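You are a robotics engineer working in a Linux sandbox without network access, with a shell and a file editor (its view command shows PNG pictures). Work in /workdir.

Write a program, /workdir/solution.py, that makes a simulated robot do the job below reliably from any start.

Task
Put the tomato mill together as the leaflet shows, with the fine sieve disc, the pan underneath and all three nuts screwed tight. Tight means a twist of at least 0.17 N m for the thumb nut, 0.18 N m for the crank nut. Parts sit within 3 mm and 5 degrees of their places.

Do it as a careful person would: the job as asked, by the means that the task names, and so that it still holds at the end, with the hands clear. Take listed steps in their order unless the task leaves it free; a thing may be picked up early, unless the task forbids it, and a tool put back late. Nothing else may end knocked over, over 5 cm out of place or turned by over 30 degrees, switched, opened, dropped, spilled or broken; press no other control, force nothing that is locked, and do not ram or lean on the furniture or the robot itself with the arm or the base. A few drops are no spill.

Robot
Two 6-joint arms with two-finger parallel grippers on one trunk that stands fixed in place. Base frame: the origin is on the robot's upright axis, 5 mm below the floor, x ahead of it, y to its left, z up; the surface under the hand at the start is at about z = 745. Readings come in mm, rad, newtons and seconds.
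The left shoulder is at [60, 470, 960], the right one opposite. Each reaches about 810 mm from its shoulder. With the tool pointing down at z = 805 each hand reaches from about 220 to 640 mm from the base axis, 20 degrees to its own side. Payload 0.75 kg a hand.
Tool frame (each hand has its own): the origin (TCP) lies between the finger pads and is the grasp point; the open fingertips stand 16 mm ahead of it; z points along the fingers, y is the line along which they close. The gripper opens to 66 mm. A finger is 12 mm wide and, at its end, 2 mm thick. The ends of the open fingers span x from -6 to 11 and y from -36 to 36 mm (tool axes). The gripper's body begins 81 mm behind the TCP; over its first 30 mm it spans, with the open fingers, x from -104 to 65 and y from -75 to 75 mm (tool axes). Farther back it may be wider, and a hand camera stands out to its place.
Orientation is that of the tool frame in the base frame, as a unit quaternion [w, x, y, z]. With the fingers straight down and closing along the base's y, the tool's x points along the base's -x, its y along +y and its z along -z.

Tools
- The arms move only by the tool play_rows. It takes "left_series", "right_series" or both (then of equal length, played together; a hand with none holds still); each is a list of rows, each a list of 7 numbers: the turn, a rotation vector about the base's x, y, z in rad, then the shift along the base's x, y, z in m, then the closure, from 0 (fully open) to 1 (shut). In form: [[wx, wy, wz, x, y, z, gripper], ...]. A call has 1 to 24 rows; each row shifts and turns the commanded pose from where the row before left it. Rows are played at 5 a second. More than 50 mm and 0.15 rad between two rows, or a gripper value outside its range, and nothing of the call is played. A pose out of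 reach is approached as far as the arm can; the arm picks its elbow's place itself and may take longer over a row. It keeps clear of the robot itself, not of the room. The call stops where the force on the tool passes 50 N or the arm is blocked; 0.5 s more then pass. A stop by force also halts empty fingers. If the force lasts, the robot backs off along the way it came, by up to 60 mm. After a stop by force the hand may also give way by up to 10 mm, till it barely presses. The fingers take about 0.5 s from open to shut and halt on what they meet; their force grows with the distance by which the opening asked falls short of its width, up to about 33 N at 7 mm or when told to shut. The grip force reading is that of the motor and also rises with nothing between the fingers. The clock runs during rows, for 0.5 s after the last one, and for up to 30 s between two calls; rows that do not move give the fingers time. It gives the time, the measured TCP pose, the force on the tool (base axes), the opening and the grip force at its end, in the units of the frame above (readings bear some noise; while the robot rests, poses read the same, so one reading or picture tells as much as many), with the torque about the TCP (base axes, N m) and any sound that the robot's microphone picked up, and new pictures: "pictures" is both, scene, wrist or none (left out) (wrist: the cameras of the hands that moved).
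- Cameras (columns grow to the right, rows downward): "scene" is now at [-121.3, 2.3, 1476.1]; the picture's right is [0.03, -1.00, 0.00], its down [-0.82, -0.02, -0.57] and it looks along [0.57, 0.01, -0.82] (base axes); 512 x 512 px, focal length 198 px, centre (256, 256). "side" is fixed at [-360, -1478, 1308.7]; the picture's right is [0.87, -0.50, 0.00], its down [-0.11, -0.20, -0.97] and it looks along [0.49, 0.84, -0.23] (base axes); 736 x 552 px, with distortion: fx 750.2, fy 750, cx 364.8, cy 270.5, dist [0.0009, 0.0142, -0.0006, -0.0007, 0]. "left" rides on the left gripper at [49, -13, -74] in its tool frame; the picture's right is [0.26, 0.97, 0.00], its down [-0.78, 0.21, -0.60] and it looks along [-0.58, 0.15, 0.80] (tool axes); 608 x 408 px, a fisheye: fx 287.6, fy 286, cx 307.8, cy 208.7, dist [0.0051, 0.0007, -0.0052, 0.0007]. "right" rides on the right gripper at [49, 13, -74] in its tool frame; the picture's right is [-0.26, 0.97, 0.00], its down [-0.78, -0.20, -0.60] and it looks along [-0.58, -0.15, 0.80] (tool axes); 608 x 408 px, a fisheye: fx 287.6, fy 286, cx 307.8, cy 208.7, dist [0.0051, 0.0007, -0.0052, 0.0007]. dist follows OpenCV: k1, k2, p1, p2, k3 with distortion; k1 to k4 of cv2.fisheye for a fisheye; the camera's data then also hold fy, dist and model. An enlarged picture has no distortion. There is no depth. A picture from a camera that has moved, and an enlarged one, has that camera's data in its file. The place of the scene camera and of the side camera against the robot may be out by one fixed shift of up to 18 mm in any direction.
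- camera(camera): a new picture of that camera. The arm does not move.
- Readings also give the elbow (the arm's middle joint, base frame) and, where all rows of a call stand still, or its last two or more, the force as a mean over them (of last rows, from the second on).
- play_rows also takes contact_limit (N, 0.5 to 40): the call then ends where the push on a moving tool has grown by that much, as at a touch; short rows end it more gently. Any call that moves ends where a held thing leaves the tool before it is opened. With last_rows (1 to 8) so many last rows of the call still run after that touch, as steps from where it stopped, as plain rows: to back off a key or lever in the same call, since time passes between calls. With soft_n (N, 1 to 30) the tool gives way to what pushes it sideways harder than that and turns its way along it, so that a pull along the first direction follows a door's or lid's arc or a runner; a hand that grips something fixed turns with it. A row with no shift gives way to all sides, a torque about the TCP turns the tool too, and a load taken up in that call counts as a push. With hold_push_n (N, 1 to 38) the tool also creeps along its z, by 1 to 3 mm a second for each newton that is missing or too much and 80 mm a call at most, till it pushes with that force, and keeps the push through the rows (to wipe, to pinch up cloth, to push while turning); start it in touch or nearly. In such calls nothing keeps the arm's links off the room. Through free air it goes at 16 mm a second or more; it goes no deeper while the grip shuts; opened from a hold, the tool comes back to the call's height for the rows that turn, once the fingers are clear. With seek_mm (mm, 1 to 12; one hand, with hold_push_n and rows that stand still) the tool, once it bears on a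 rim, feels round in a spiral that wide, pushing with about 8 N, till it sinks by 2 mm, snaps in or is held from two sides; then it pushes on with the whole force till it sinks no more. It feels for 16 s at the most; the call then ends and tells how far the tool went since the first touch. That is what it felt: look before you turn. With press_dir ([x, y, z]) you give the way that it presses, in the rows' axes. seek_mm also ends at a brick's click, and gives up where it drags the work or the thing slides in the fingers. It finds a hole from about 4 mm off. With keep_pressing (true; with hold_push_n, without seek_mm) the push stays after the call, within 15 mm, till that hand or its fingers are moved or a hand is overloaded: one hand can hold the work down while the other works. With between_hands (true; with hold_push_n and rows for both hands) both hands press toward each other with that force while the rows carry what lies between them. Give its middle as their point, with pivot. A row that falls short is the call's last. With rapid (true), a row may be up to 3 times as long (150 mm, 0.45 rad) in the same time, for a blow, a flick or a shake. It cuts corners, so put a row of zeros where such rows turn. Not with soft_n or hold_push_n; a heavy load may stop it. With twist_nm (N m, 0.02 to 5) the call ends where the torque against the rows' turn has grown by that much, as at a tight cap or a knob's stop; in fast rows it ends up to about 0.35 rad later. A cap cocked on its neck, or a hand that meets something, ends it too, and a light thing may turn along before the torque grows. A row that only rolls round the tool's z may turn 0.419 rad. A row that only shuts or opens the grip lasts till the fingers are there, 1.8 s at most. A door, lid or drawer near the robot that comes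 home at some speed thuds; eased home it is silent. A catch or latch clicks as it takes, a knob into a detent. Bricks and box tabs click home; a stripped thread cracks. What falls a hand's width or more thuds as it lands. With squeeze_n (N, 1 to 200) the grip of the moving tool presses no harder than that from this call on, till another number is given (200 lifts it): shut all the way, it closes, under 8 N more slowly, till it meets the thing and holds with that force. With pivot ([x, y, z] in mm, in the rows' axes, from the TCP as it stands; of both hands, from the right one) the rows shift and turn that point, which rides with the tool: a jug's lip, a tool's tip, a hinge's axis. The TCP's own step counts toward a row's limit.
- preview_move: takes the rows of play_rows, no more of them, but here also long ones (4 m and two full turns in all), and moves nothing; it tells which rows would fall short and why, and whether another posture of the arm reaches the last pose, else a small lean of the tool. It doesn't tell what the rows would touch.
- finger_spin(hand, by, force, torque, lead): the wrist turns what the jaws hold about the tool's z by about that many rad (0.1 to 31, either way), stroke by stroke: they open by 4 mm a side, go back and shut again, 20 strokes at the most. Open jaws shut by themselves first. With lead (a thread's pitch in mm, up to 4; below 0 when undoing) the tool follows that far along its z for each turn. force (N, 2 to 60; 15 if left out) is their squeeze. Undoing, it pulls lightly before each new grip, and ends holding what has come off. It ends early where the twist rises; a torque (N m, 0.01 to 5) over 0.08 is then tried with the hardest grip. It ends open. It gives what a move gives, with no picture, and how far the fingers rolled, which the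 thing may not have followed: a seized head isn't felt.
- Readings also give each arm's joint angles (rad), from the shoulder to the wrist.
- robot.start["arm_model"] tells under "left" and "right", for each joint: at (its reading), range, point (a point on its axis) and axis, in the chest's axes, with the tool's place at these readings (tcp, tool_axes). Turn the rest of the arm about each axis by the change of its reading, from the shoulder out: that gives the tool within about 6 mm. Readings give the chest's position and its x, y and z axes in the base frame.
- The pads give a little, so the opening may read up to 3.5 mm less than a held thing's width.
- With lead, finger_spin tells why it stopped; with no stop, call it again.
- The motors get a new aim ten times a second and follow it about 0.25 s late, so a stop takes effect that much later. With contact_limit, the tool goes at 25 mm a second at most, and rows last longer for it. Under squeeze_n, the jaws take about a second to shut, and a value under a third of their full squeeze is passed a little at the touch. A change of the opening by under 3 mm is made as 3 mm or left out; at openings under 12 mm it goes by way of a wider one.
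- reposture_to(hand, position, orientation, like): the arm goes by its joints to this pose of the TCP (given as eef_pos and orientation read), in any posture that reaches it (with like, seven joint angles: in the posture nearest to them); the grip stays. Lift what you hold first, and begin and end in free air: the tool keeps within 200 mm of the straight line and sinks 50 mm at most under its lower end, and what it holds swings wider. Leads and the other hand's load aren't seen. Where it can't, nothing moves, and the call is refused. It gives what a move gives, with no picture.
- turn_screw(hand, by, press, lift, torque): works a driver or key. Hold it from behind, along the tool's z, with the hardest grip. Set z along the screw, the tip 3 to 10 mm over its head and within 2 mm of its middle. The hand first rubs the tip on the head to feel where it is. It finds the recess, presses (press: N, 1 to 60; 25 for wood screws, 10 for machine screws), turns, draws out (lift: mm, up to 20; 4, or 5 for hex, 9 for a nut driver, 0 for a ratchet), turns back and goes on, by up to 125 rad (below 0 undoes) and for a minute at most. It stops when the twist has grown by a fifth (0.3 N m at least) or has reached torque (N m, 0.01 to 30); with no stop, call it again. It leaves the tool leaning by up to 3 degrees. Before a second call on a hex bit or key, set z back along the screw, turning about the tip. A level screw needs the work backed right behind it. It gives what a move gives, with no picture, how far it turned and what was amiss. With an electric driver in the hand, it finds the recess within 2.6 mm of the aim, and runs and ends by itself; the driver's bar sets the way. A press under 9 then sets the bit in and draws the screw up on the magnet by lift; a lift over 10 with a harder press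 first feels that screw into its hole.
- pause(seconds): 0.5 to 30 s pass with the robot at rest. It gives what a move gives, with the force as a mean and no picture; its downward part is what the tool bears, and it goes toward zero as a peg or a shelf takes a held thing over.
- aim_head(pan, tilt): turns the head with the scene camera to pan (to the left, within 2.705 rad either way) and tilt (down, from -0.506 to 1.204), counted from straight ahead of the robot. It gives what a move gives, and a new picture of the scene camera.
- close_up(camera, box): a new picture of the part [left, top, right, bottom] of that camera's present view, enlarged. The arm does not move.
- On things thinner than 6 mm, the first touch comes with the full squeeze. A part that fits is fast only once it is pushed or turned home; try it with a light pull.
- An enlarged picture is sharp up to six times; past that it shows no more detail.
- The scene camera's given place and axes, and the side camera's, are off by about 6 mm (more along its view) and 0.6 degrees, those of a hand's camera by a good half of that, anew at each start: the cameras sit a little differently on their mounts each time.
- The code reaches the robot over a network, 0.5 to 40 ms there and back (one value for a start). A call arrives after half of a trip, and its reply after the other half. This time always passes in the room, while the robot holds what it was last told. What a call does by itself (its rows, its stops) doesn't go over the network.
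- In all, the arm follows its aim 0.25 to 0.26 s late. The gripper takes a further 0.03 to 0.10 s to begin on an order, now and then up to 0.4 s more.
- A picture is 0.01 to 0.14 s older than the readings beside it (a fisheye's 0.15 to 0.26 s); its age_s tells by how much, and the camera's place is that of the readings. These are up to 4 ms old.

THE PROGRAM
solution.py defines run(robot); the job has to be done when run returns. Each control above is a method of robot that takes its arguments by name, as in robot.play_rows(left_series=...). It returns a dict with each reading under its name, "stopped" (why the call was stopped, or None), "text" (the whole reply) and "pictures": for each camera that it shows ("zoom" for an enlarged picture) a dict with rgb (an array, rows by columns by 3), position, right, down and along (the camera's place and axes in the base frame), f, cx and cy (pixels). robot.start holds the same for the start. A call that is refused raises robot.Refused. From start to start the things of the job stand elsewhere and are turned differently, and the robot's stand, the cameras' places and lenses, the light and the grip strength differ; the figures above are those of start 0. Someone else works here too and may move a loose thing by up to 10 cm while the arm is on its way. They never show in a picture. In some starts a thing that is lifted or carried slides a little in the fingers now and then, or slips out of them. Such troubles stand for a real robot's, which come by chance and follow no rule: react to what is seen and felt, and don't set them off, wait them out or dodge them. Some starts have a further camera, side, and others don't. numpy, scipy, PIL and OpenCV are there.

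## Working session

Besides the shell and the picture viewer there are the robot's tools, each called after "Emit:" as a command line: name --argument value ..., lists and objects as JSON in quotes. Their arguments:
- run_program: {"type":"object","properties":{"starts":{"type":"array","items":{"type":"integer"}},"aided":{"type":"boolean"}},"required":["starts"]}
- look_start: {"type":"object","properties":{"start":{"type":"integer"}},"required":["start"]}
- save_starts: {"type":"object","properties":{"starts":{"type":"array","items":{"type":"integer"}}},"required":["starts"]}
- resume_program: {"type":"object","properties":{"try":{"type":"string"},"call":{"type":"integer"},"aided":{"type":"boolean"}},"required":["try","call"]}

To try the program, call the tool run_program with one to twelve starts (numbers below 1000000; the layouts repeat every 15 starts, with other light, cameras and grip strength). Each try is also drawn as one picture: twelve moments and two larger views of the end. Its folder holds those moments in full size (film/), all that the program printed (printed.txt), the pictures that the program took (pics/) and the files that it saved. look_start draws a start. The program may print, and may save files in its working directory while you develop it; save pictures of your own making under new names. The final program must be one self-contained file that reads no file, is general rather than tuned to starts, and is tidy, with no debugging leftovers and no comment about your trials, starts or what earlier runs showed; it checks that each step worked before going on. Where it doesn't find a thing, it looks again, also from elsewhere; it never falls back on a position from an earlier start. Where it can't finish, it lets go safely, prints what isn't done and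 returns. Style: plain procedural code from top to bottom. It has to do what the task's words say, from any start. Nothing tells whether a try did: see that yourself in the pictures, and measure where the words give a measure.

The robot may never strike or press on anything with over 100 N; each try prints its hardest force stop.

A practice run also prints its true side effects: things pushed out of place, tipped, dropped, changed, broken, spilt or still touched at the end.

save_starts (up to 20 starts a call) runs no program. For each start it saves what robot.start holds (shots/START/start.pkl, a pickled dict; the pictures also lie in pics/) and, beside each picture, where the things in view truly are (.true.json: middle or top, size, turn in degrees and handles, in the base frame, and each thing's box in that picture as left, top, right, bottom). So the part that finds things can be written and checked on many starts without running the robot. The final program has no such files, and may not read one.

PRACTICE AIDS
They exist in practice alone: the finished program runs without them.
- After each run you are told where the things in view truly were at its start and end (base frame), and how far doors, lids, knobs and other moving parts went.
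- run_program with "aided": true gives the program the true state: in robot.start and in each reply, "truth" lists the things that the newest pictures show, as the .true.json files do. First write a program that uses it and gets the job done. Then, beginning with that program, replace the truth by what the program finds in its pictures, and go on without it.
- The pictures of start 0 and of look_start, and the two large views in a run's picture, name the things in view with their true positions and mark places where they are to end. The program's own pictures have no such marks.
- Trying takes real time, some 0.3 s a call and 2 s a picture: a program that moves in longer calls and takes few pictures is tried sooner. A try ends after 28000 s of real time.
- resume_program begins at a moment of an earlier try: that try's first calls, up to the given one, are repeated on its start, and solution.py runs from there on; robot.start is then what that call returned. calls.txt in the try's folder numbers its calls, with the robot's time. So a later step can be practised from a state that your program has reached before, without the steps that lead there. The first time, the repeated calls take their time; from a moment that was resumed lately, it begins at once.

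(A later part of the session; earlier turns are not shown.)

```bash
cd /workdir && cat src/60_handle.py
```

```text
# ---------------------------------------------------------------- measuring things

# How far a fit may turn and shift the mill, a part that stands on the level, and one that lies in the mill.
ON_TABLE = [0.03, 0.03, 3, 5, 5, 0.1]
STANDING = [0.1, 0.1, 5, 5, 5, 0.15]
LYING = [2, 2, 3, 3, 3, 1]
EYES = {'left': ('left',), 'right': HANDS}


def on_mill(height, y=0.):
    return S['mill'] @ shift(0, y * S['scale'], height * S['scale'])


def on_part(name, height, above=0.):
    """An upright pose at, or straight above, a point on the axis of a part that is already fitted."""
    T = S['mill'] @ S['fitted'][name]
    return shift(apply(sized(T), height * UP) + above * S['scale'] * UP) @ rz(yaw_of(T))


def the_work():
    """The mill with the parts on it, and the robot's own platform beside it."""
    return ([(SHAPES[name], S['mill'] @ T) for name, T in dict(S['fitted'], frame=np.eye(4)).items()]
            + [(PLATFORM, shift(180, 0, 783))])


def in_the_way(name):
    """What may hide a thing: the work, the parts in the hands and the one last let go."""
    loose = [(S['holding'][hand], tool(hand) @ T) for hand, T in S['held'].items()] + S['let go']
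    things = the_work() + [(SHAPES[other], T) for other, T in loose]
    return [(shape, T) for shape, T in things if shape is not SHAPES[name]]


def look_at(camera, name, T, margin):
    return look(camera, middle_of(name, T), radius_of(name, T) + margin)


def best_fit(views, name, guesses, spread, least=0.):
    """Fits a thing from several guesses, of which the first is preferred. Gives what fit gives."""
    window = {'frame': 2.5, 'spring': 0.8}.get(name, 1.5)
    fits = [fit(views, SHAPES[name], T, spread, in_the_way(name), window) for T in guesses]
    found, T = max(fits, key=lambda fitted: fitted[0] + (0.1 if name == 'spring' else 0.04) * (fitted is fits[0]))
    print('  see', name, [v['id'] for v in views], *['%.2f' % f for f, _ in fits], ps(T if name == 'frame' or norm((T - S['mill'])[:2, 3]) > 100 else inv(S['mill']) @ T))  # DEV
    if found < least:
        raise Trouble('the %s is not where it was expected' % name)
    return found, T


def scanned(views, name, T, reach, angle=0, levels=()):
    """The likeliest pose of a thing within so many mm and degrees of a pose, or on other levels there."""
    poses = turned(T, [0] if name in ROUND else range(-angle, angle + 1, 2))
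    poses += [raised(pose, z - T[2, 3]) for pose in poses for z in levels if abs(z - T[2, 3]) > 2]
    return scan(views, SHAPES[name], poses, reach, max(reach / 16, 0.5), in_the_way(name))[1]


def see(cameras, name, T, spread, reach=0, angle=0, least=0.4):
    """The pose of a thing that is within so many mm and degrees of where it is expected."""
    views = [look_at(camera, name, T, 8 + reach) for camera in cameras]
    return best_fit(views, name, [T, scanned(views, name, T, reach, angle)], spread, least)[1]


def see_mill(camera, reach=12, angle=6):
    S['mill'] = see([camera], 'frame', S['mill'], ON_TABLE, reach, angle)


def see_mill_from_both_sides():
    """The left camera finds the mill from its post. Where the right one sees it well too, the arms are squared."""
    see_mill('left', 20, 16)
    views = [look_at('right', 'frame', S['mill'], 8)]
    guesses = [S['mill'], scanned(views, 'frame', S['mill'], 6)]
    found, T = best_fit(views, 'frame', guesses, [0.01, 0.01, 0.01, 2, 2, 0.01])
    if found > 0.62:
        S['mill'], S['base']['left'] = T, T @ inv(S['mill']) @ S['base']['left']


def find_mill():
    """Finds the mill again, with the arms out of the way: near its last place, or else anywhere."""
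    view, last, fits = survey(), S['mill'], []
    for radius in (120, 650):
        seen = search(view, 'frame', standing('frame', range(-136, 41, 8)), [last[:3, 3]], radius)
        for T in [last] + likeliest('frame', seen, 2):
            S['mill'] = T
            fits.append(best_fit([view], 'frame', [scanned([view], 'frame', T, 24, 6)], ON_TABLE))
        found, S['mill'] = max(fits, key=lambda fitted: fitted[0])
        if found > 0.55:
            break
    see_mill('scene', 3, 0)


def see_held(hand):
    """Measures how the part sits in the fingers, between which it can slide and pivot."""
    name, T = S['holding'][hand], tool(hand) @ S['held'][hand]
    views = [look_at(camera, name, T, 14) for camera in EYES[hand]]
    pads, spread = tool(hand) @ shift(0, 0, 8), [1.5, 1.5, 1.5, 0.7, 0.7, 0.7]
    poses = [pads @ ry(angle) @ inv(pads) @ T for angle in range(-24, 25, 2)]
    guesses = [T, scan(views, SHAPES[name], poses, 10, 0.8, in_the_way(name), pads[:3, 0:3:2].T)[1]]
    found, fitted = best_fit(views, name, guesses, spread)
    if found < 0.6:
        guesses.append(scan(views, SHAPES[name], poses, 24, 1.2, in_the_way(name), pads[:3, 0:3:2].T)[1])
        honed = [hone(views, name, guess, 8, 6)[1] for guess in guesses]
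        found, fitted = best_fit(views, name, [fitted, guesses[-1]] + honed, spread)
    print('  held', name, ps(inv(T) @ fitted), gap(hand))  # DEV
    if found < 0.48 or has_slid(hand):
        raise Trouble('the %s does not sit in the fingers as it should' % name)
    S['held'][hand] = inv(tool(hand)) @ fitted


def watch():
    """Posts the left hand where its camera sees the mill's top from the side, and squares it with the mill."""
    post = S['mill'] @ tool_pose([-190, 0, 240], 5, 61)
    if norm((post - tool('left'))[:3, 3]) > 25:
        jaws('left', 66)
        travel('left', post, OVER_ALL)
        play('left', [], rest=2)
        T = see(['left'], 'frame', S['mill'], [0.5, 0.5, 1, 3, 3, 3], 5, least=0.5)
        S['base']['left'] = S['mill'] @ inv(T) @ S['base']['left']


# ---------------------------------------------------------------- picking and placing

OVER_ALL = 250

# Where the pads grip each part, how wide it is there, the headings that the tool may have, and its greatest lean.
ANY_WAY = range(0, 360, 10)
GRIPS = {'pan': ([-112, 0, 33], 15.8, [0], 45),
         'disc': ([0, 0, 12.5], 17.1, ANY_WAY, 10),
         'rotor': ([0, 0, 71], 11.3, ANY_WAY, 50),
         'spring': ([0, 0, 25], 17.7, ANY_WAY, 55),
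         'bar': ([0, 0, 5], 24.5, [90, -90], 40),
         'thumb nut': ([0, 0, 10.5], 23.6, ANY_WAY, 55),
         'crank': ([0, 0, 10], 20.2, [-10, 0, 10, 20], 30),
         'knob': ([-58.1, 0, 22], 20.7, ANY_WAY, 60),
         'crank nut': ([0, 0, 11], 24.7, ANY_WAY, 55)}


def grip_on(place, heading, lean):
    return tool_pose(np.multiply(GRIPS[place][0], S['scale']), heading, lean) @ shift(0, 0, -8)


def wall_grip(angle, radius, height, lean, roll):
    """A pinch on a round wall that flares by about the lean."""
    return rz(angle) @ tool_pose(np.array([radius, 0, height]) * S['scale'], 180, lean, roll)


def workable(hand, T):
    return reachable(hand, T) and reachable(hand, raised(T, 50)) and abs(joints_for(hand, T)[5]) < 2.8


def hand_points(pose, opening):
    """Points all over the fingers and the gripper's body."""
    finger = np.vstack([np.linspace((tip, 1, 16), (root, y, -45), 24) for tip, root in ((-3, -22), (7.5, 25))
                        for y in (19, 38)]) + [0, opening / 2, 0]
    body = np.mgrid[-104:66:8, -75:76:10, -141:-80:30].reshape(3, -1).T
    return apply(pose, np.vstack([finger, finger * [1, -1, 1], body]))


def near_work(points, margin):
    return any((apply(inv(sized(T)), points) @ planes[:, :3].T + planes[:, 3] < margin).all(1).any()
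               for shape, T in the_work() for kind, planes, _ in shape if kind == 'solid')


def clear(hand, pose, opening):
    """Whether a hand there, with its wrist and forearm, stays off the table and the work."""
    waist, shoulder = np.degrees(joints_for(hand, pose)[:2])
    elbow = SHOULDER[hand] + apply(rz(waist) @ ry(shoulder), UPPER_ARM)
    arm = np.r_[apply(pose, np.outer(range(-270, -120, 20), UP)), np.linspace(apply(pose, -WRIST * UP), elbow, 12)]
    points = hand_points(pose, opening)
    return points[:, 2].min() > S['table'] and not near_work(arm, 50) and not near_work(points, 3)


def facing(hand, name, seat, grip):
    """The seat, turned to suit the arm if the part may be turned any way."""
    if name not in ROUND + ('rotor',):
        return seat
    straight = seat @ rz(bearing(seat[:3, 3] - SHOULDER[hand]) - heading_of(seat @ grip))
    return next((T for T in turned(straight, range(0, -50, -5)) if workable(hand, T @ grip)), straight)


def awkwardness(hand, pose, bend=0.9):
    """The cost of an elbow that is bent less than wanted, and of a rolled wrist.
    After a grip that failed, the wrist prefers another side."""
    q = joints_for(hand, raised(pose, 30))
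    return 25 * max(bend - q[2], 0) + abs(q[5] - (0, 1, -1)[S['missed'] % 3]) ** 3 / 5


def grips(hand, name, T, place, leans):
    """The ways to take a part as it lies, each as its cost and the tool's pose against the part.
    The rotor is too heavy for a stretched arm."""
    bend = 1.25 if name == 'rotor' else 0.9
    floor = min(corners(name, T)[:, 2].min(), S['table'] + BOARD * S['scale'])
    for lean, heading in itertools.product(leans, GRIPS[place][2]):
        pose = T @ grip_on(place, heading, lean)
        if pose[2, 2] < -0.45 and abs(pose[2, 1]) < 0.6:
            lift = max(floor + 2 - hand_points(pose, GRIPS[place][1] + 16)[:, 2].min(), 0)
            pose = raised(pose, lift)
            if (lift < 5 or apply(pose, 16 * UP)[2] < floor + 10.5) and workable(hand, pose):
                yield lean / 12 + lift / 2 + 4 * abs(pose[2, 1]) + awkwardness(hand, pose, bend), inv(T) @ pose


def choose_grip(hand, name, T, seat, free):
    """The grip that best suits both where the part lies and where it goes, or None."""
    options = []
    for cost, grip in grips(hand, name, T, name, range(0, GRIPS[name][3] + 1, 5)):
        end = facing(hand, name, seat, grip) @ grip
        if workable(hand, end) and reachable(hand, raised(end, free)):
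            options.append((cost + awkwardness(hand, end), grip))
    options.sort(key=lambda option: option[0])
    return next((grip for _, grip in options if clear(hand, T @ grip, GRIPS[name][1] + 16)), None)


def holds(hand):
    return hand in S['held'] and gap(hand) > S['width'][hand] / 4 - 1


def has_slid(hand):
    """Whether the fingers no longer hold their part where they took it."""
    return hand in S['held'] and abs(gap(hand) - S['width'][hand]) > 4


def holding_at(hand, T):
    """The tool's pose when its part is at T."""
    return T @ inv(S['held'][hand])


def approach(hand, pose, distance=70):
    """Brings the open hand to rest short of a pose."""
    goal = eased(hand, pose @ shift(0, 0, -distance))
    jaws(hand, 66)
    near = norm((goal - tool(hand))[:2, 3]) < 20 and tool(hand)[2, 3] > pose[2, 3] + 15
    travel(hand, goal, 0 if near else OVER_ALL)
    play(hand, [], rest=1)


def close_in(hand, name, T, grip):
    """Comes up to a part and measures it from two sides on the way."""
    hovers = [T @ grip @ rz(angle) for angle in (60, -60, 30, -30) if name != 'pan']
    hovers = [pose for pose in hovers
              if workable(hand, pose @ shift(0, 0, -70)) and clear(hand, pose @ shift(0, 0, -50), 76)]
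    approach(hand, (hovers + [T @ grip])[0])
    spread = STANDING if T[2, 3] < S['table'] + 25 and tilt_of(T) < 3 else LYING
    views = [look_at(hand, name, T, 20)]
    levels = [S['table'] + z * S['scale'] for z in {0, BOARD, SEARCH[name][0]} if spread is STANDING]
    guesses = [scanned(views, name, T, 16, 6, others) for others in ([], levels)]
    T = best_fit(views, name, guesses + [T], spread, 0.42)[1]
    move(hand, T @ grip @ shift(0, 0, -30), speed=20, rest=1)
    views.append(look_at(hand, name, T, 12))
    sight = unit(middle_of(name, T) - views[0]['place'][:3, 3])
    poses = [shift(sight * depth) @ T for depth in range(-13, 14)]
    guesses = [scan(views, SHAPES[name], poses[k:k + 9], 0.7, 0.7, in_the_way(name))[1] for k in (9, 0, 18)]
    T = best_fit(views, name, [T] + guesses, spread[:5] + [1])[1]
    best_fit(views[1:], name, [T], spread, 0.42)
    return above_table(name, T)


def grasp(hand, name, T, grip, width):
    """Shuts the fingers on a part and notes how they hold it."""
    T = close_in(hand, name, T, grip)
    goal = T @ grip
    jaws(hand, width + 16)
    move(hand, goal, speed=8)
    if bears_down(hand):
        goal = raised(goal, np.clip((tool(hand) - goal)[2, 3] + 1, 0, 3))
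    settle(hand, goal, 1, 1.5, 1.2)
    blocked = norm((tool(hand) - goal)[:3, 3]) > 4
    print('  at grip', name, round(180 - tilt_of(grip)), joints(hand).round(2), between(T @ grip, tool(hand))[3:].round(1))  # DEV
    if not blocked:
        jaws(hand, 0, 12)
    if blocked or abs(jaws(hand, 0) - width * S['scale'] + 1) > 3:
        S['missed'] += 1
        raise Trouble('the fingers did not get round the %s' % name)
    S['held'][hand], S['holding'][hand], S['width'][hand] = inv(tool(hand)) @ T, name, gap(hand)
    S['taken from'][hand], S['let go'] = T, []


def pick_up(hand, name, T, grip, width):
    grasp(hand, name, T, grip, width)
    move(hand, raised(tool(hand), 50), speed=7)
    if has_slid(hand):
        raise Trouble('the %s slid in the fingers' % name)


def rests(hand, name, T, seat, free):
    """Poses to lay a part down in, on the open table or in its place, each with its cost. From most it can be
    fitted; the dearest ones leave it on its side, with its top away from the mill, to be set upright from there."""
    x = max(358 - radius_of(name, T), 300)
    spots = [(x, 260 * SIDE[hand], S['table']), (x, 380 * SIDE[hand], S['table']),
             (*middle_of(name, T)[:2], corners(name, T)[:, 2].min())]
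    for tilt, spot, direction in itertools.product((0, 90) if name in ROUND else (0,), spots, range(0, 360, 20)):
        rest = shift(spot) @ resting(name, rz(direction) @ ry(tilt))
        grip = choose_grip(hand, name, rest, seat, free)
        if grip is not None:
            yield (tilt + 180 - tilt_of(grip)) / 12 + 2 * spots.index(spot) + awkwardness(hand, rest @ grip), rest
    for aside in (70, 90, 110, 130) if tilt_of(T) > 45 else ():
        direction = bearing(SHOULDER[hand] - spots[0]) - aside * SIDE[hand] - bearing(T[:3, 2])
        yield 60, shift(spots[0]) @ resting(name, rz(direction) @ shift(-T[:3, 3]) @ T)


def lay_out(hand, name, T, seat, free):
    """Lays a part that cannot be fitted as it lies down anew, nearer or turned."""
    place = 'knob' if name == 'crank' else name
    width, plans = GRIPS[place][1], []
    options = sorted(grips(hand, name, T, place, range(0, 181, 5)), key=lambda option: option[0])
    options = [(cost, grip) for cost, grip in options if clear(hand, T @ grip, width + 16)]
    for (later, rest), (cost, grip) in itertools.product(rests(hand, name, T, seat, free), options):
        goal = rest @ rz(90 - bearing(grip[:3, 1])) if name in ROUND else rest
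        if (goal @ grip)[2, 2] < 0 and workable(hand, goal @ grip):
            plans.append((cost + awkwardness(hand, goal @ grip) + later, goal, grip))
    for _, goal, grip in sorted(plans, key=lambda plan: plan[0]):
        if clear(hand, goal @ grip, width + 12):
            print('  lay out', name, round(_, 1), ps(goal), round(180 - tilt_of(grip)))  # DEV
            pick_up(hand, name, T, grip, width)
            return put_down(hand, goal)
    raise Trouble('the %s cannot be taken as it lies' % name)


def take(hand, name, seat, free=0):
    """Picks a part up by a grip that suits its seat, unless the hand has it already."""
    if hand not in S['held']:
        T = find(hand, name)
        grip = choose_grip(hand, name, T, seat, free)
        if grip is None:
            lay_out(hand, name, T, seat, free)
            raise Trouble('the %s had to be laid out anew' % name)
        pick_up(hand, name, T, grip, GRIPS[name][1])


def lower(hand, seat):
    """Lowers the held part straight onto its seat, with a light push; where it catches, rubs it round a little.
    Gives its height over the seat."""
    weights = 1 / np.r_[np.radians([0.8, 0.8, 0.3]), 0.4, 0.4, 1]
    lowest, stalls, rubs = np.inf, 0, 0
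    while True:
        error = between(tool(hand) @ S['held'][hand], seat)
        height, J = -error[5], jacobian(hand, S['held'][hand][:3, 3])
        trace(np.degrees(error[:3]).round(1), error[3:].round(1), S['now'][hand + '_ft_force'], stalls)  # DEV
        stalls += 1
        if height < lowest - (1.8 if rubs else 0.9):
            if rubs and lowest > 4:
                see_held(hand)
                seat = shift(*np.clip(-error[3:5], -2, 2), 0) @ seat
            lowest, stalls, rubs = height, 0, 0
        if norm(error[3:5]) > 7 or rubs > 3 or stalls > 12:
            print('  caught', round(height, 1), error[3:5].round(1), stalls)  # DEV
            return max(height, norm(error[3:5]))
        if height < -3 or (height < 1.2 and stalls > 1) or (height < 2.8 and rubs):
            print('  lowered', round(height, 1), error[3:5].round(1), stalls)  # DEV
            return height
        if stalls > 2 and bears_down(hand):
            rubs += 1
            if rubs == 1: print('  rub at', round(height, 1))  # DEV
            aim, arm = joints(hand) + S['lag'][hand], {'crank': 25, 'bar': 120}.get(S['holding'][hand], np.inf)
            offsets = circle(0.6 + 1.1 * rubs, 0, count=12)
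            steps = np.c_[0 * offsets[:, :2], offsets[np.arange(13) * 3 % 12, 1] / arm, offsets]
            play(hand, [aim + correction(J, step, weights) for step in steps] + [aim])
        else:
            sink = -1.4 * inv(J)[:, 5] * ([0, 1, 1, 0, 0, 0] if stalls else 1) * (not stalls or not bears_down(hand))
            nudge(hand, sink + 0.7 * correction(J, error * [1, 1, 1, 1, 1, 0], weights))


def insert(hand, seat, height, within):
    """Lowers the held part from a height onto its seat. Where it catches, lifts it, looks again and aims aside."""
    for aside in np.r_[np.zeros((2, 3)), circle(1.4, 0, count=4)[:4]]:
        move(hand, holding_at(hand, raised(seat(), height)), speed=6, rest=1)
        see_held(hand)
        height = lower(hand, shift(aside) @ seat())
        if height < within:
            return
        height += 7
    raise Trouble('the %s catches on its way down' % S['holding'][hand])


def let_go(hand, opening=0):
    relax(hand)
    if hand in S['held']:
        S['let go'] = [(S['holding'][hand], tool(hand) @ S['held'].pop(hand))]
    jaws(hand, gap(hand) + 12)
    if opening:
        jaws(hand, opening)


def put_down(hand, T):
    if norm((holding_at(hand, T) - tool(hand))[:3, 3] * [6, 6, 1]) > 70:
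        travel(hand, holding_at(hand, raised(T, 45)), OVER_ALL)
    if S['holding'][hand] not in ('rotor', 'spring'):
        move(hand, holding_at(hand, raised(T, 10)), speed=8)
    lower(hand, T)
    let_go(hand)
    S['loose'].setdefault(S['holding'][hand], []).insert(0, T)


def park(hand):
    """Draws a hand out of the work and parks it, with the part that it holds."""
    if norm((tool(hand) - parked(hand))[:3, 3]) > 30:
        if not holds(hand):
            let_go(hand)
            move(hand, tool(hand) @ shift(0, 0, -40), speed=15)
        travel(hand, parked(hand), OVER_ALL + 50 * holds(hand))


def clear_away():
    """Puts back what the hands hold and parks them."""
    for hand in HANDS[::-1]:
        if holds(hand):
            put_down(hand, S['taken from'][hand])
        park(hand)


# ---------------------------------------------------------------- moving the mill

# The way, in mm, over which the mill swings round by one radian when it is drawn by its side.
TRAIL = 110


def trailing(aside, goal):
    """The mill's poses on its straight way to a goal, drawn by a point of its rim so many degrees aside of that way.
    It swings in behind the hand, which adds only a few degrees of its own."""
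    way, shares = between(S['mill'], goal), np.linspace(0, 1, 6)
    turns = 2 * np.arctan(np.tan(np.radians(aside) / 2) * np.exp(-shares * norm(way[3:]) / TRAIL)) - np.radians(aside)
    turns += shares * np.clip(way[2] - turns[-1], -0.1, 0.1)
    return [stepped(S['mill'], np.r_[angle * UP, way[3:] * share]) for share, angle in zip(shares, turns)]


def on_rim(hand, pose):
    return eased(hand, pose, pose[:3, 1], 1.02)


def plan_draw(hand, goal):
    """The pinch on the rim that leaves the mill turned most like the goal, and the mill's poses on the way."""
    ahead, options = bearing(apply(inv(S['mill']), goal[:3, 3])), []
    for aside, roll in itertools.product(range(-110, 111, 10), (-90, 90)):
        grip, poses = wall_grip(ahead + aside, 73.9, 146.6, 22, roll), trailing(aside, goal)
        try:
            start, end = on_rim(hand, poses[0] @ grip), on_rim(hand, poses[-1] @ grip)
        except Trouble:
            continue
        if all(workable(hand, T) for T in (start, raised(start, 60), end)) and clear(hand, start, 32):
            cost = 20 * norm(between(poses[0] @ grip, start)) ** 2 + awkwardness(hand, start) + awkwardness(hand, end)
            options.append((cost + abs(yaw_of(inv(goal) @ poses[-1])) + abs(aside) / 30, grip, poses))
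    if not options:
        raise Trouble('the %s arm cannot reach the mill' % hand)
    return min(options, key=lambda option: option[0])[1:]


def draw_mill(hand, grip, poses):
    """Draws the mill along like a barrow, with the pinched side just off the table, so that it cannot tip."""
    jaws(hand, 66)
    travel(hand, eased(hand, on_rim(hand, S['mill'] @ grip) @ shift(0, 0, -50)), OVER_ALL)
    play(hand, [], rest=1)
    see_mill(hand)
    start = on_rim(hand, S['mill'] @ grip)
    jaws(hand, 32)
    move(hand, start, speed=10)
    settle(hand, start, 1.5, 2, 2)
    if abs(jaws(hand, 0) - 5.5) > 4:
        raise Trouble('the fingers did not get hold of the mill')
    way = [on_rim(hand, raised(T @ grip, 18)) for T in poses[1:]]
    S['mill'] = poses[-1]
    move(hand, *way, speed=7, rest=2, touching=True)
    print('  slid', hand, round(bearing(grip[:3, 3])), ps(poses[-1]), between(way[-1], tool(hand))[3:].round(), gap(hand), S['now'][hand + '_wrist_torque'][2], S['now'][hand + '_ft_force'])  # DEV
    nudge(hand, (joints_for(hand, way[-1]) - joints(hand)) * [1, 0, 0, 0, 0, 0])
    print('  slid', between(way[-1], tool(hand))[3:].round(), gap(hand))  # DEV
    move(hand, shift(0, 0, (start - tool(hand))[2, 3]) @ tool(hand), speed=4)
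    let_go(hand, 32)
    park(hand)
    find_mill()


def fetch_mill():
    """Brings the mill to where an upright tool reaches all of it, its open front toward the left arm.
    Where the way there is too short for that turn, it is drawn to the left first."""
    work = shift(288, -38, S['table']) @ rz(-95)
    for leeway in np.arange(12, 28, 2) + 14 * bool(S['tried']):
        mill, miss = S['mill'], between(S['mill'], work)
        if norm(miss[3:]) < leeway and -0.19 < miss[2] < leeway / 100:
            return
        clear_away()
        if abs(yaw_of(mill)) < 45 and mill[0, 3] > 340:
            near = mill @ shift(miss[3] / mill[0, 0] + 5, 0, 0) @ rz(-15)
            draw_mill('left', *plan_draw('left', shift(0, min(120 - near[1, 3], 0), 0) @ near))
            continue
        grip, poses = plan_draw('right', work)
        detour = min(-0.6 * TRAIL * between(poses[-1], work)[2], 130 - mill[1, 3])
        if detour > 8:
            draw_mill('left', *plan_draw('left', shift(20, max(detour, 40) - miss[4], 0) @ work))
        else:
            draw_mill('right', grip, poses)
    raise Trouble('the mill could not be brought within reach')
```

```bash
cd /workdir && cat src/10_arm.py | sed -n 1,314p
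```

```text
"""Puts the tomato mill together as its leaflet shows.

The arms and cameras are calibrated against each other, and things are measured by fitting their edges to pictures.
The mill is drawn within reach of both arms; then each part is fitted and checked. The steps are listed at the end.
"""
import itertools

import cv2
import numpy as np
from scipy.optimize import least_squares
from scipy.spatial import ConvexHull
from scipy.spatial.transform import Rotation

HANDS = ('left', 'right')
CAMERAS = HANDS + ('scene',)
SIDE = {'left': 1, 'right': -1}
UP = np.array([0., 0., 1.])
LEVEL = np.eye(3)[:2]

# The middle of the table, and how thick the boards are on which the parts lie, in mm.
MIDDLE = np.array([480., 0., 745.])
BOARD = 9.6

# The arms, in mm.
SHOULDER = {hand: np.array([60., 470. * SIDE[hand], 960.]) for hand in HANDS}
UPPER_ARM = np.array([59.55, 0., 300.])
FOREARM, WRIST = 300., 199.8

# What the program knows: the robot, its newest readings, the calibration and where the things are.
S = {}


class Trouble(Exception):
    """A step did not work out."""


# ---------------------------------------------------------------- poses (4 x 4 matrices, mm)

def shift(x, y=None, z=None):
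    T = np.eye(4)
    T[:3, 3] = x if y is None else (x, y, z)
    return T


def turn(vector):
    T = np.eye(4)
    T[:3, :3] = cv2.Rodrigues(np.array(vector, float))[0]
    return T


def rx(degrees):
    return turn([np.radians(degrees), 0, 0])


def ry(degrees):
    return turn([0, np.radians(degrees), 0])


def rz(degrees):
    return turn([0, 0, np.radians(degrees)])


def inv(T):
    return np.linalg.inv(T)


def norm(v):
    return np.linalg.norm(v, axis=-1)


def unit(v):
    return v / np.maximum(norm(v), 1e-9)[..., None]


def apply(T, points):
    return np.asarray(points, float) @ T[:3, :3].T + T[:3, 3]


def wrap(degrees, period=360):
    return (degrees + period / 2) % period - period / 2


def bearing(v):
    return np.degrees(np.arctan2(v[1], v[0]))


def yaw_of(T):
    return bearing([T[0, 0] + T[1, 1], T[1, 0] - T[0, 1]])


def heading_of(T):
    return bearing(T[:3, 2] - T[:3, 0])


def tilt_of(T):
    return np.degrees(np.arccos(np.clip(T[2, 2], -1, 1)))


def between(A, B):
    """The turn and the shift, along the base's axes, that lead from A to B."""
    return np.r_[Rotation.from_matrix(B[:3, :3] @ A[:3, :3].T).as_rotvec(), B[:3, 3] - A[:3, 3]]


def stepped(T, step):
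    """T turned about its own origin and shifted, along the base's axes."""
    N = turn(step[:3]) @ T
    N[:3, 3] = T[:3, 3] + step[3:6]
    return N


def raised(T, height):
    return shift(0, 0, height) @ T


def tool_pose(point, heading, lean=0., roll=0.):
    """The tool at a point. Its camera looks toward the heading and its fingers lean that way; then it rolls."""
    return shift(point) @ rz(heading) @ ry(-lean) @ rz(roll) @ ry(180)


# ---------------------------------------------------------------- kinematics

def forward(hand, q):
    a = np.degrees(q)
    return (shift(SHOULDER[hand]) @ rz(a[0]) @ ry(a[1]) @ shift(UPPER_ARM) @ ry(a[2]) @ shift(0, 0, FOREARM)
            @ rz(a[3]) @ ry(a[4]) @ rz(a[5]) @ shift(0, 0, WRIST))


def inverse(hand, T):
    wrist = T[:3, 3] - WRIST * T[:3, 2] - SHOULDER[hand]
    upper, crook = norm(UPPER_ARM), np.arctan2(UPPER_ARM[0], UPPER_ARM[2])
    bend = np.arccos(np.clip((wrist @ wrist - upper ** 2 - FOREARM ** 2) / (2 * upper * FOREARM), -1, 1))
    waist = np.arctan2(wrist[1], wrist[0])
    shoulder = (np.arctan2(norm(wrist[:2]), wrist[2]) - crook
                - np.arctan2(FOREARM * np.sin(bend), upper + FOREARM * np.cos(bend)))
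    M = (turn([0, 0, waist]) @ turn([0, shoulder + bend + crook, 0])).T @ T
    return np.array([waist, shoulder, bend + crook, np.arctan2(M[1, 2], M[0, 2]),
                     np.arccos(np.clip(M[2, 2], -1, 1)), np.arctan2(M[2, 1], -M[2, 0])])


def true_pose(hand, q):
    """Where the tool truly is when the joints read q."""
    return S['base'][hand] @ forward(hand, q + S['offsets'][hand])


def joints_for(hand, T):
    """What the joints read when the tool truly is at T."""
    return inverse(hand, inv(S['base'][hand]) @ T) - S['offsets'][hand]


def reachable(hand, T):
    q = joints_for(hand, T)
    return q[1] < 1.17 and 0.5 < q[2] < 2.9 and abs(q[3]) < 2 and 0.35 < q[4] < 2.12 and abs(q[5]) < 3


def slack(q):
    """How far the command leads each joint while it turns backward and forward, from weight and friction."""
    load = 1.3 * np.cos(q[1]) + 6.6 * np.sin(q[1]) + 3.9 * np.sin(q[1] + q[2])
    return np.array([[-1.5, -3 - 3.7 * load, -16, -3, -4, -3], [1.5, -2, -3, 3, 4, 3]]) / 1000


def read_pose(hand):
    w, x, y, z = S['now'][hand + '_orientation']
    return shift(S['now'][hand + '_eef_pos']) @ turn(Rotation.from_quat([x, y, z, w]).as_rotvec())


def joints(hand):
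    return inverse(hand, read_pose(hand))


def tool(hand):
    return true_pose(hand, joints(hand))


def gap(hand):
    return S['now'][hand + '_finger_gap']


def bears_down(hand):
    """Whether the hand pushes on something below it, by more than the joints' friction makes out."""
    return S['now'][hand + '_ft_force'][2] > 7


# ---------------------------------------------------------------- moving

def send(hand, rows, **options):
    try:
        S['now'] = S['robot'].play_rows(**{hand + '_series': rows}, **options)
    except S['robot'].Refused as refusal:
        raise Trouble('the %s arm refused to move: %s' % (hand, refusal))
    return S['now']['stopped'] or 'out of reach' * ('out of reach' in S['now']['text'])


def play(hand, aims, rest=0, **options):
    """Commands a series of joint angles, a row or more each, and notes how far the joints stay behind.
    A stretched arm's shoulder goes slowly, or its effort would read as a force on the tool."""
    last = forward(hand, joints(hand) + S['lag'][hand])
    rows = []
    for q in aims:
        pose, before = forward(hand, q), inverse(hand, last)
        step = between(last, pose)
        effort = abs(q[1] - before[1]) / max(min(q[2], before[2]) ** 3, 0.6) * min(1 + S['stops'] / 2, 3)
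        count = int(max(norm(step[:3]) / 0.148, norm(step[3:]) / 49, effort / 0.018)) + 1
        rows += [np.r_[step[:3] / count, step[3:] / count / 1000, S['closure'][hand]].tolist()] * count
        last = pose
    rows += [[0.] * 6 + [S['closure'][hand]]] * rest
    for first in range(0, len(rows), 24):
        stopped = send(hand, rows[first:first + 24], **options)
        if stopped:
            S['lag'][hand] = slack(joints(hand)).mean(0)
            S['stops'] += 'force' in stopped
            raise Trouble('the %s arm stopped: %s' % (hand, stopped))
    S['lag'][hand] = inverse(hand, last) - joints(hand)


def move(hand, *poses, speed=30., rest=0, straight=True, touching=False):
    """Goes through the poses at so many mm a row, in straight lines or by its joints, leading each by its slack."""
    last = tool(hand)
    path = [joints(hand)]
    for pose in poses:
        step, start = between(last, pose), path[-1]
        change = joints_for(hand, pose) - start
        angle = norm(step[:3]) if straight else abs(change).max()
        count = int(max(norm(step[3:]) / speed, angle / min(0.125, speed / 120))) + 1
        shares = list(np.arange(1, count + 1) / count)
        if norm(step[3:]) / count > 10:
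            shares[-1:] = [1 - 0.4 / count, 1 - 0.1 / count, 1]
        path += [joints_for(hand, stepped(last, step * k)) if straight else start + change * k for k in shares]
        last = pose
    lead, aims = S['lag'][hand], []
    for before, q in zip(path, path[1:]):
        lead = np.clip(lead + (q - before) * [1, 6, 2, 1, 1, 1], *slack(q))
        aims.append(q + lead)
    play(hand, aims, rest)
    if not touching:
        S['lag'][hand] += 0.6 * (np.clip(S['lag'][hand], *slack(path[-1])) - S['lag'][hand])


def relax(hand):
    """Takes the push off what the hand touches."""
    q = joints(hand)
    play(hand, [q + slack(q).mean(0)])


def eased(hand, T, axis=None, bend=0.8):
    """The pose, leaned about an axis or away from the shoulder, as little as lets the elbow bend that far."""
    axis = np.cross(unit((T[:3, 3] - SHOULDER[hand]) * [1, 1, 0]), UP) if axis is None else axis
    poses = [stepped(T, np.r_[axis * np.radians(lean), 0, 0, 0]) for lean in sorted(range(-70, 70, 2), key=abs)]
    poses = [pose for pose in poses if reachable(hand, pose)]
    if not poses:
        raise Trouble('the %s arm cannot reach there' % hand)
    return max(poses, key=lambda pose: min(joints_for(hand, pose)[2], bend))


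def travel(hand, goal, height, speed=35.):
    """Goes up to a height over the table, across, and down to the goal."""
    start, end = (eased(hand, raised(T, max(S['table'] + height - T[2, 3], 0))) for T in (tool(hand), goal))
    if start[2, 3] > tool(hand)[2, 3] + 3:
        move(hand, start, speed=speed)
    move(hand, end, speed=speed, straight=False)
    if end[2, 3] > goal[2, 3]:
        move(hand, goal, speed=speed)


def jacobian(hand, point):
    here = tool(hand) @ shift(point)
    return np.array([between(here, true_pose(hand, joints(hand) + 1e-4 * e) @ shift(point)) / 1e-4
                     for e in np.eye(6)]).T


def correction(J, error, weights):
    """The change of the joints that takes an error out. The shoulder sticks, so the others make it."""
    return np.linalg.lstsq(J * weights[:, None] * [1, 0, 1, 1, 1, 1], error * weights, rcond=1e-9)[0]


def nudge(hand, change):
    """Turns the joints by a little, keeping any push."""
    q, lag = joints(hand), S['lag'][hand]
    back, ahead = slack(q)
    lead = np.clip(lag + change * [1, 3, 1, 1, 1, 1], np.minimum(back, lag), np.maximum(ahead, lag))
    play(hand, [q + change + lead])


def settle(hand, goal, within=0.7, height=1.2, tilt=0.8, point=(0, 0, 0), tries=7):
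    """Trims the tool onto the goal."""
    weights = 1 / np.r_[np.radians([tilt, tilt, tilt / 2]), within, within, height]
    for attempt in range(tries):
        error = between(tool(hand) @ shift(point), goal @ shift(point))
        if max(norm(part) for part in np.split(error * weights, [3, 5])) < 1:
            break
        J = jacobian(hand, point)
        change = correction(J, error, weights)
        if norm((error - J @ change) * weights) > 0.8 and attempt < tries - 2:
            move(hand, goal, speed=3)
        else:
            nudge(hand, 0.7 * change)


def roll(hand, angle, step=0.41, **options):
    """Rolls the wrist alone, to an angle; tells whether it got there."""
    aim = joints(hand) + S['lag'][hand]
    count = int(abs(angle - aim[5]) / step) + 1
    row = np.r_[forward(hand, aim)[:3, 2] * (angle - aim[5]) / count, 0, 0, 0, S['closure'][hand]].tolist()
    stopped = any(send(hand, [row] * min(count - first, 24), **options) for first in range(0, count, 24))
    S['lag'][hand] = slack(aim).mean(0) if stopped else np.r_[aim[:5], angle] - joints(hand)
    return not stopped


def jaws(hand, opening, squeeze=200):
    """Opens the fingers to so many mm, or shuts them at 0."""
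    S['closure'][hand] = float(np.clip(1 - opening / 66, 0, 1))
    play(hand, [], rest=2, squeeze_n=squeeze)
    return gap(hand)
```

```bash
cd /workdir && cat dev/audit.py && cat /tmp/a59.py && cat /tmp/e43.py | head -40
```

```text
_run=run
def yaws(tag):
    d={}
    for cam in ('scene','left'):
        for t in S['robot'].camera(camera=cam).get('truth',[]):
            n=t['name']
            if n=='thumb nut': n+=' A' if t['centre'][0]<290 else ' B'
            d[n]=(t.get('yaw'),t.get('tilt'))
        if all(n in d for n in ('crank','paddle rotor','crank nut','mill frame')): break
    g=lambda n:(d.get(n,(np.nan,))[0])
    print('  YAW',tag,'crank-mill',wrap(g('crank')-g('mill frame')),'crank-rotor',wrap(g('crank')-g('paddle rotor'),90),'nut-rotor',wrap(g('crank nut')-g('paddle rotor')),'A',wrap(g('thumb nut A')-g('mill frame')),'B',wrap(g('thumb nut B')-g('mill frame')),'z',round(tool('right')[2,3]-S['mill'][2,3],1))
def overdo(name):
    tq=[];start=joints('right')[5];heard=''
    while joints('right')[5]<start+0.45 and len(tq)<30:
        play('right',[joints('right')+S['lag']['right']+[0,0,0,0,0,0.02]])
        tq.append(S['now']['right_wrist_torque'][2]); heard+=''.join(l for l in S['now']['text'].split('\n') if 'heard' in l)
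    print('  OVER',name,tq,heard)
_grip_nut=grip_nut
def grip_nut(name,T):
    if name=='crank nut': yaws('stroke')
    T=_grip_nut(name,T)
    if name=='crank nut': print('  GRIPZ',round(tool('right')[2,3]-S['mill'][2,3],1))
    return T
_retighten=retighten
def retighten(*a):
    yaws('first'); _retighten(*a)
_screw=screw_down
def screw_down(name,*a,**k):
    _screw(name,*a,**k)
    if name=='crank nut': print('  TWISTED',round(S['twisted'],2))
def main(robot):
    _run(robot)
    if S['done']<11: return
    yaws('end')
    name,seat='crank nut',lambda:on_part('crank',6,5.5)
    try:
        S['fitted'].pop(name,None)
        watch(); hover(raised(seat(),11))
        move('right',over(seat()),speed=8)
        hold_back(name)
        _grip_nut(name,seat()); jaws('right',0)
        overdo(name)
        yaws('overdone '+name)
        let_go('right',50); move('right',eased('right',raised(tool('right'),50)),speed=12)
        stand_back(name)
    except Trouble as t: print('audit trouble',t)
import glob,re,numpy as np,sys
for d in sorted(glob.glob('runs/%s_start*'%sys.argv[1])):
    L=open(d+'/out.txt').read().split('\n')
    print('==',d[5:],end=' ')
    z=None
    for l in L:
        m=re.search(r'TIGHTEN (\[.*\]) (\S+)',l)
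        if m: t=eval(m.group(1)); print('T%.2f(%.2f)'%(float(m.group(2)),np.mean(t[-8:])),end=' ')
        if 'is tight' in l: print('|',end=' ')
        if 'TWISTED' in l: print('sum',l.split()[-1],end=' ')
        if 'Trying' in l and z is not None: print(l[5:60],end=' ')
        m=re.search(r'GRIPZ (\S+)',l)
        if m: z=float(m.group(1))
        m=re.search(r'OVER (\w+) nut (\[.*\])(.*)',l)
        if m:
            t=np.array(eval(m.group(2))); print('OVER',[round(float(t[i:i+4].mean()),2) for i in range(0,len(t)-1,4)],m.group(3),end=' ')
        m=re.search(r'YAW (end|first|stroke|overdone).* crank-mill (\S+) crank-rotor (\S+) nut-rotor (\S+) .* z (\S+)',l)
        if m:
            g=[x.replace('.0','') for x in m.groups()]
            if g[0]=='stroke': print('(%s,%s,%s)'%(g[1],g[2],'' if z is None else '%.0f'%(float(g[4])-z)),end=' ')
            else: print('\n    ',g[0],'c-m',g[1],'c-r',g[2],'n',g[3],end=' '); z=None
    print()
import numpy as np
R={53:[(279,-56,819,177),(282,-18,766,176),(279,-56,821),(279,-56,868,173),(280,-57,866),(279,-56,888,177),(281,-27,916,175),(190,-51,899),(368,-61,899),(279,-56,917)],
54:[(279,-57,822,175),(281,-20,769,176),(279,-57,823),(279,-56,870,166),(279,-57,869),(279,-56,890,175),(284,-27,918,170),(191,-48,901),(367,-65,901),(279,-56,918)],
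55:[(294,-44,824,167),(303,-9,771,167),(294,-45,825),(294,-44,871,160),(294,-44,870),(294,-44,891,167),(301,-16,919,165),(209,-25,902),(380,-64,902),(294,-44,920)],
56:[(285,-42,825,171),(291,-6,773,171),(285,-43,826),(284,-43,873,167),(285,-43,871),(285,-43,893,171),(291,-15,920,168),(198,-29,903),(372,-56,903),(285,-43,921)],
59:[(291,-50,817,169),(299,-14,766,168),(290,-51,819),(290,-50,864,164),(289,-51,863),(291,-50,884,169),(296,-22,911,169),(206,-33,894),(375,-67,894),(290,-50,912)],
60:[(282,-62,828,175),(285,-24,776,175),(282,-62,829),(282,-62,875,172),(283,-62,874),(283,-62,895,175),(285,-33,923,175),(195,-54,906),(369,-70,906),(282,-62,923)],
61:[(288,-39,830,167),(296,-2,777,167),(287,-40,832),(287,-39,878,72),(287,-40,877),(288,-39,898,167),(295,-11,926,165),(374,-58,909),(202,-19,909),(287,-39,927)],
62:[(289,-58,816,171),(293,-20,765,171),(288,-58,818),(288,-57,864,164),(289,-58,862),(289,-58,884,171),(294,-29,911,169),(203,-45,894),(375,-71,894),(288,-57,911)],
63:[(281,-52,818,179),(283,-15,765,179),(281,-53,819),(281,-52,866,173),(282,-51,865),(282,-52,886,178),(284,-21,913,176),(193,-50,897),(370,-55,897),(282,-50,915)],
64:[(289,-51,823,170),(296,-15,771,170),(289,-52,824),(290,-52,870,165),(289,-52,869),(290,-51,890,170),(296,-23,917,168),(203,-36,900),(375,-66,900),(290,-51,918)],
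65:[(309,-31,823,176),(311,9,769,176),(309,-31,825),(309,-31,873,170),(309,-31,872),(309,-31,894,176),(313,-1,923,173),(400,-37,905),(218,-25,905),(309,-31,923)],
66:[(285,-58,821,176),(288,-21,769,176),(284,-59,822),(284,-58,868,170),(284,-57,867),(285,-57,888,176),(288,-29,916,172),(197,-52,899),(372,-64,899),(285,-58,917)]}
for s,r in R.items():
    m=np.array(r[0][:3]);a=np.radians(r[0][3]-180);M=np.array([[np.cos(a),np.sin(a),0],[-np.sin(a),np.cos(a),0],[0,0,1]])
    sc=np.linalg.norm(np.subtract(r[7],r[8]))/176
    print(s,'%.3f'%sc,*[str(np.round(M@(np.array(p[:3])-m)).astype(int).tolist()+([p[3]-r[0][3]] if len(p)>3 else [])).replace(' ','') for p in r[1:]],'crank-rotor',(r[6][3]-r[3][3])%90)
```

```bash
cd /workdir && grep -n "Trying\|at grip\|FITTED" runs/063_start73/out.txt | cut -c1-220 | head -40; grep -n -B22 "Trying again, as the right arm stopped: .*force" runs/063_start73/out.txt | cut -c1-200 | head -60
```

```text
22:105 Trying again, as the right arm stopped: out of reach.
37:155   at grip pan 7 [ 0.07  0.75  1.33 -0.14  0.95 -1.  ] [ 0.   0.6 -1.2]
42:191 Trying again, as the pan is not where it was expected.
55:228   at grip pan 7 [-0.67  0.36  2.12 -0.28  0.64  0.07] [-0.9 -0.4 -0.4]
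62:264   at grip pan 15 [-0.62  0.34  2.16 -0.52  0.55  1.46] [ 0.5  0.7 -0.6]
70:286   FITTED pan [0.6 1.2 10.1 yaw -0.2 tilt -0.4 -0.1] [-1.1  0.8 -0.2]
74:298   at grip disc 5 [-0.3   0.63  1.64 -0.07  0.8   0.08] [-0.4  0.5 -1.3]
86:339   FITTED disc [1.5 1.3 76.1 yaw 51.5 tilt 0.1 -0.1] [-1.1  1.7  1.2]
90:351   at grip rotor 40 [ 0.6   0.82  1.19 -0.03  0.45  0.04] [0.8 0.6 0.4]
104:394   FITTED rotor [0.3 2.5 80.5 yaw 113.0 tilt 0.7 -0.8] [-1.4 -1.1 -0.8]
108:405   at grip spring 20 [ 0.39  0.95  0.99 -0.02  0.86  0.06] [ 0.6 -0.4 -0.3]
119:470   FITTED spring [1.9 1.1 115.7 yaw 139.2 tilt -0.2 0.6] [ 0.5  0.7 -0.3]
123:483   at grip bar 0 [ 0.6   0.91  1.07 -0.    1.18 -1.03] [ 0.6 -0.2 -0. ]
134:523   FITTED bar [-0.6 -0.0 150.1 yaw 0.2 tilt -0.7 -0.0] [-0.1 -0.6 -0.5]
138:533 Trying again, as the right arm stopped: stopped in row 7 (right hand): the force on the tool passed its limit at 50 N (the readings are from after the stop); the commanded pose is now the measured one.
150:574   at grip thumb nut 0 [ 0.67  0.74  1.42 -0.01  0.99 -0.01] [-0.6  0.3 -1.1]
195:808   FITTED thumb nut [-0.4 -89.5 157.9 yaw 0.0 tilt -0.1 0.1] [-0.1 -0.4 -0.7]
211:866   at grip thumb nut 0 [ 0.78  0.9   1.11 -0.01  1.16  1.07] [-0.6  0.5 -0.6]
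213:874 Trying again, as the frame is not where it was expected.
234:960   at grip thumb nut 0 [ 0.77  0.89  1.13 -0.    1.14  0.72] [0.5 0.4 0.7]
280:1245   FITTED thumb nut [-0.0 90.1 157.8 yaw -0.0 tilt -0.2 0.1] [-0.5  0.  -0.6]
285:1264   at grip crank 15 [ 0.45  1.04  0.84 -0.01  1.01  0.04] [ 0.2  0.6 -0.7]
298:1314   FITTED crank [-0.4 -0.7 162.4 yaw 109.7 tilt -0.8 -4.0] [-0.5 -1.9 -0.6]
308:1349   at grip crank nut 0 [ 0.54  0.65  1.61 -0.    0.9   0.04] [-0.3 -0.8 -1.5]
373:1653   FITTED crank nut [0.3 0.1 174.0 yaw -11.7 tilt -0.3 0.1] [-0.7 -0.1 -0.1]
389:1743   FITTED crank nut [-0.5 -1.0 174.0 yaw -11.7 tilt -0.1 0.0] [ 0.4 -1.  -0. ]
116-467   see frame [114] 0.73 0.73 [283.3 -49.8 748.4 yaw -97.8 tilt 0.1 0.0]
117-468   see frame [115] 0.54 0.53 [283.4 -49.4 748.4 yaw -97.8 tilt 0.1 0.0]
118-470   see spring [116, 117] 0.66 0.65 [1.9 1.1 115.7 yaw 139.2 tilt -0.2 0.6]
119-470   FITTED spring [1.9 1.1 115.7 yaw 139.2 tilt -0.2 0.6] [ 0.5  0.7 -0.3]
120-477   see bar [118] 0.90 0.90 0.68 [509.3 -161.8 766.6 yaw 4.8 tilt -0.0 -0.0]
121-479   see bar [118, 119] 0.73 0.70 0.69 0.70 [510.2 -162.1 765.5 yaw 4.5 tilt -0.0 -0.0]
122-479   see bar [119] 0.99 [510.5 -161.9 765.5 yaw 4.8 tilt -0.0 0.0]
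123-483   at grip bar 0 [ 0.6   0.91  1.07 -0.    1.18 -1.03] [ 0.6 -0.2 -0. ]
124-491   see frame [120] 0.74 0.74 [283.2 -49.7 748.4 yaw -97.8 tilt 0.1 0.0]
125-492   see frame [121] 0.52 0.43 [285.6 -49.6 748.4 yaw -97.8 tilt 0.1 0.0]
126-494   see bar [122, 123] 0.84 0.85 [1.1 -1.0 213.2 yaw 0.2 tilt 1.5 0.2]
127-494   held bar [0.7 -1.0 1.7 yaw 0.2 tilt 1.9 0.2] 24.9
128-497   see bar [124, 125] 0.77 0.77 [0.2 -0.7 190.3 yaw 0.1 tilt -2.4 -0.2]
129-497   held bar [0.1 -0.6 0.8 yaw -0.0 tilt -2.2 0.0] 24.9
130-515   lowered 0.5 [-0.8 -0.5] 2
131-520   see frame [126] 0.77 0.77 [283.3 -49.9 748.3 yaw -98.0 tilt 0.1 0.0]
132-521   see frame [127] 0.37 0.50 [286.4 -49.1 748.3 yaw -98.0 tilt 0.1 0.0]
133-523   see bar [128, 129] 0.88 0.88 [-0.6 -0.0 150.1 yaw 0.2 tilt -0.7 -0.0]
134-523   FITTED bar [-0.6 -0.0 150.1 yaw 0.2 tilt -0.7 -0.0] [-0.1 -0.6 -0.5]
135-529   see thumb nut [130] 0.75 0.75 0.34 [440.0 -93.8 756.9 yaw 0.1 tilt -0.0 -0.0]
136-531   see thumb nut [130, 131] 0.82 0.82 0.72 0.76 [440.4 -93.8 755.9 yaw 0.3 tilt 0.0 0.0]
137-531   see thumb nut [131] 0.81 [440.5 -93.6 755.9 yaw 0.3 tilt -0.0 0.0]
138:533 Trying again, as the right arm stopped: stopped in row 7 (right hand): the force on the tool passed its limit at 50 N (the readings are from after the stop); the commanded pose is now the meas
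```

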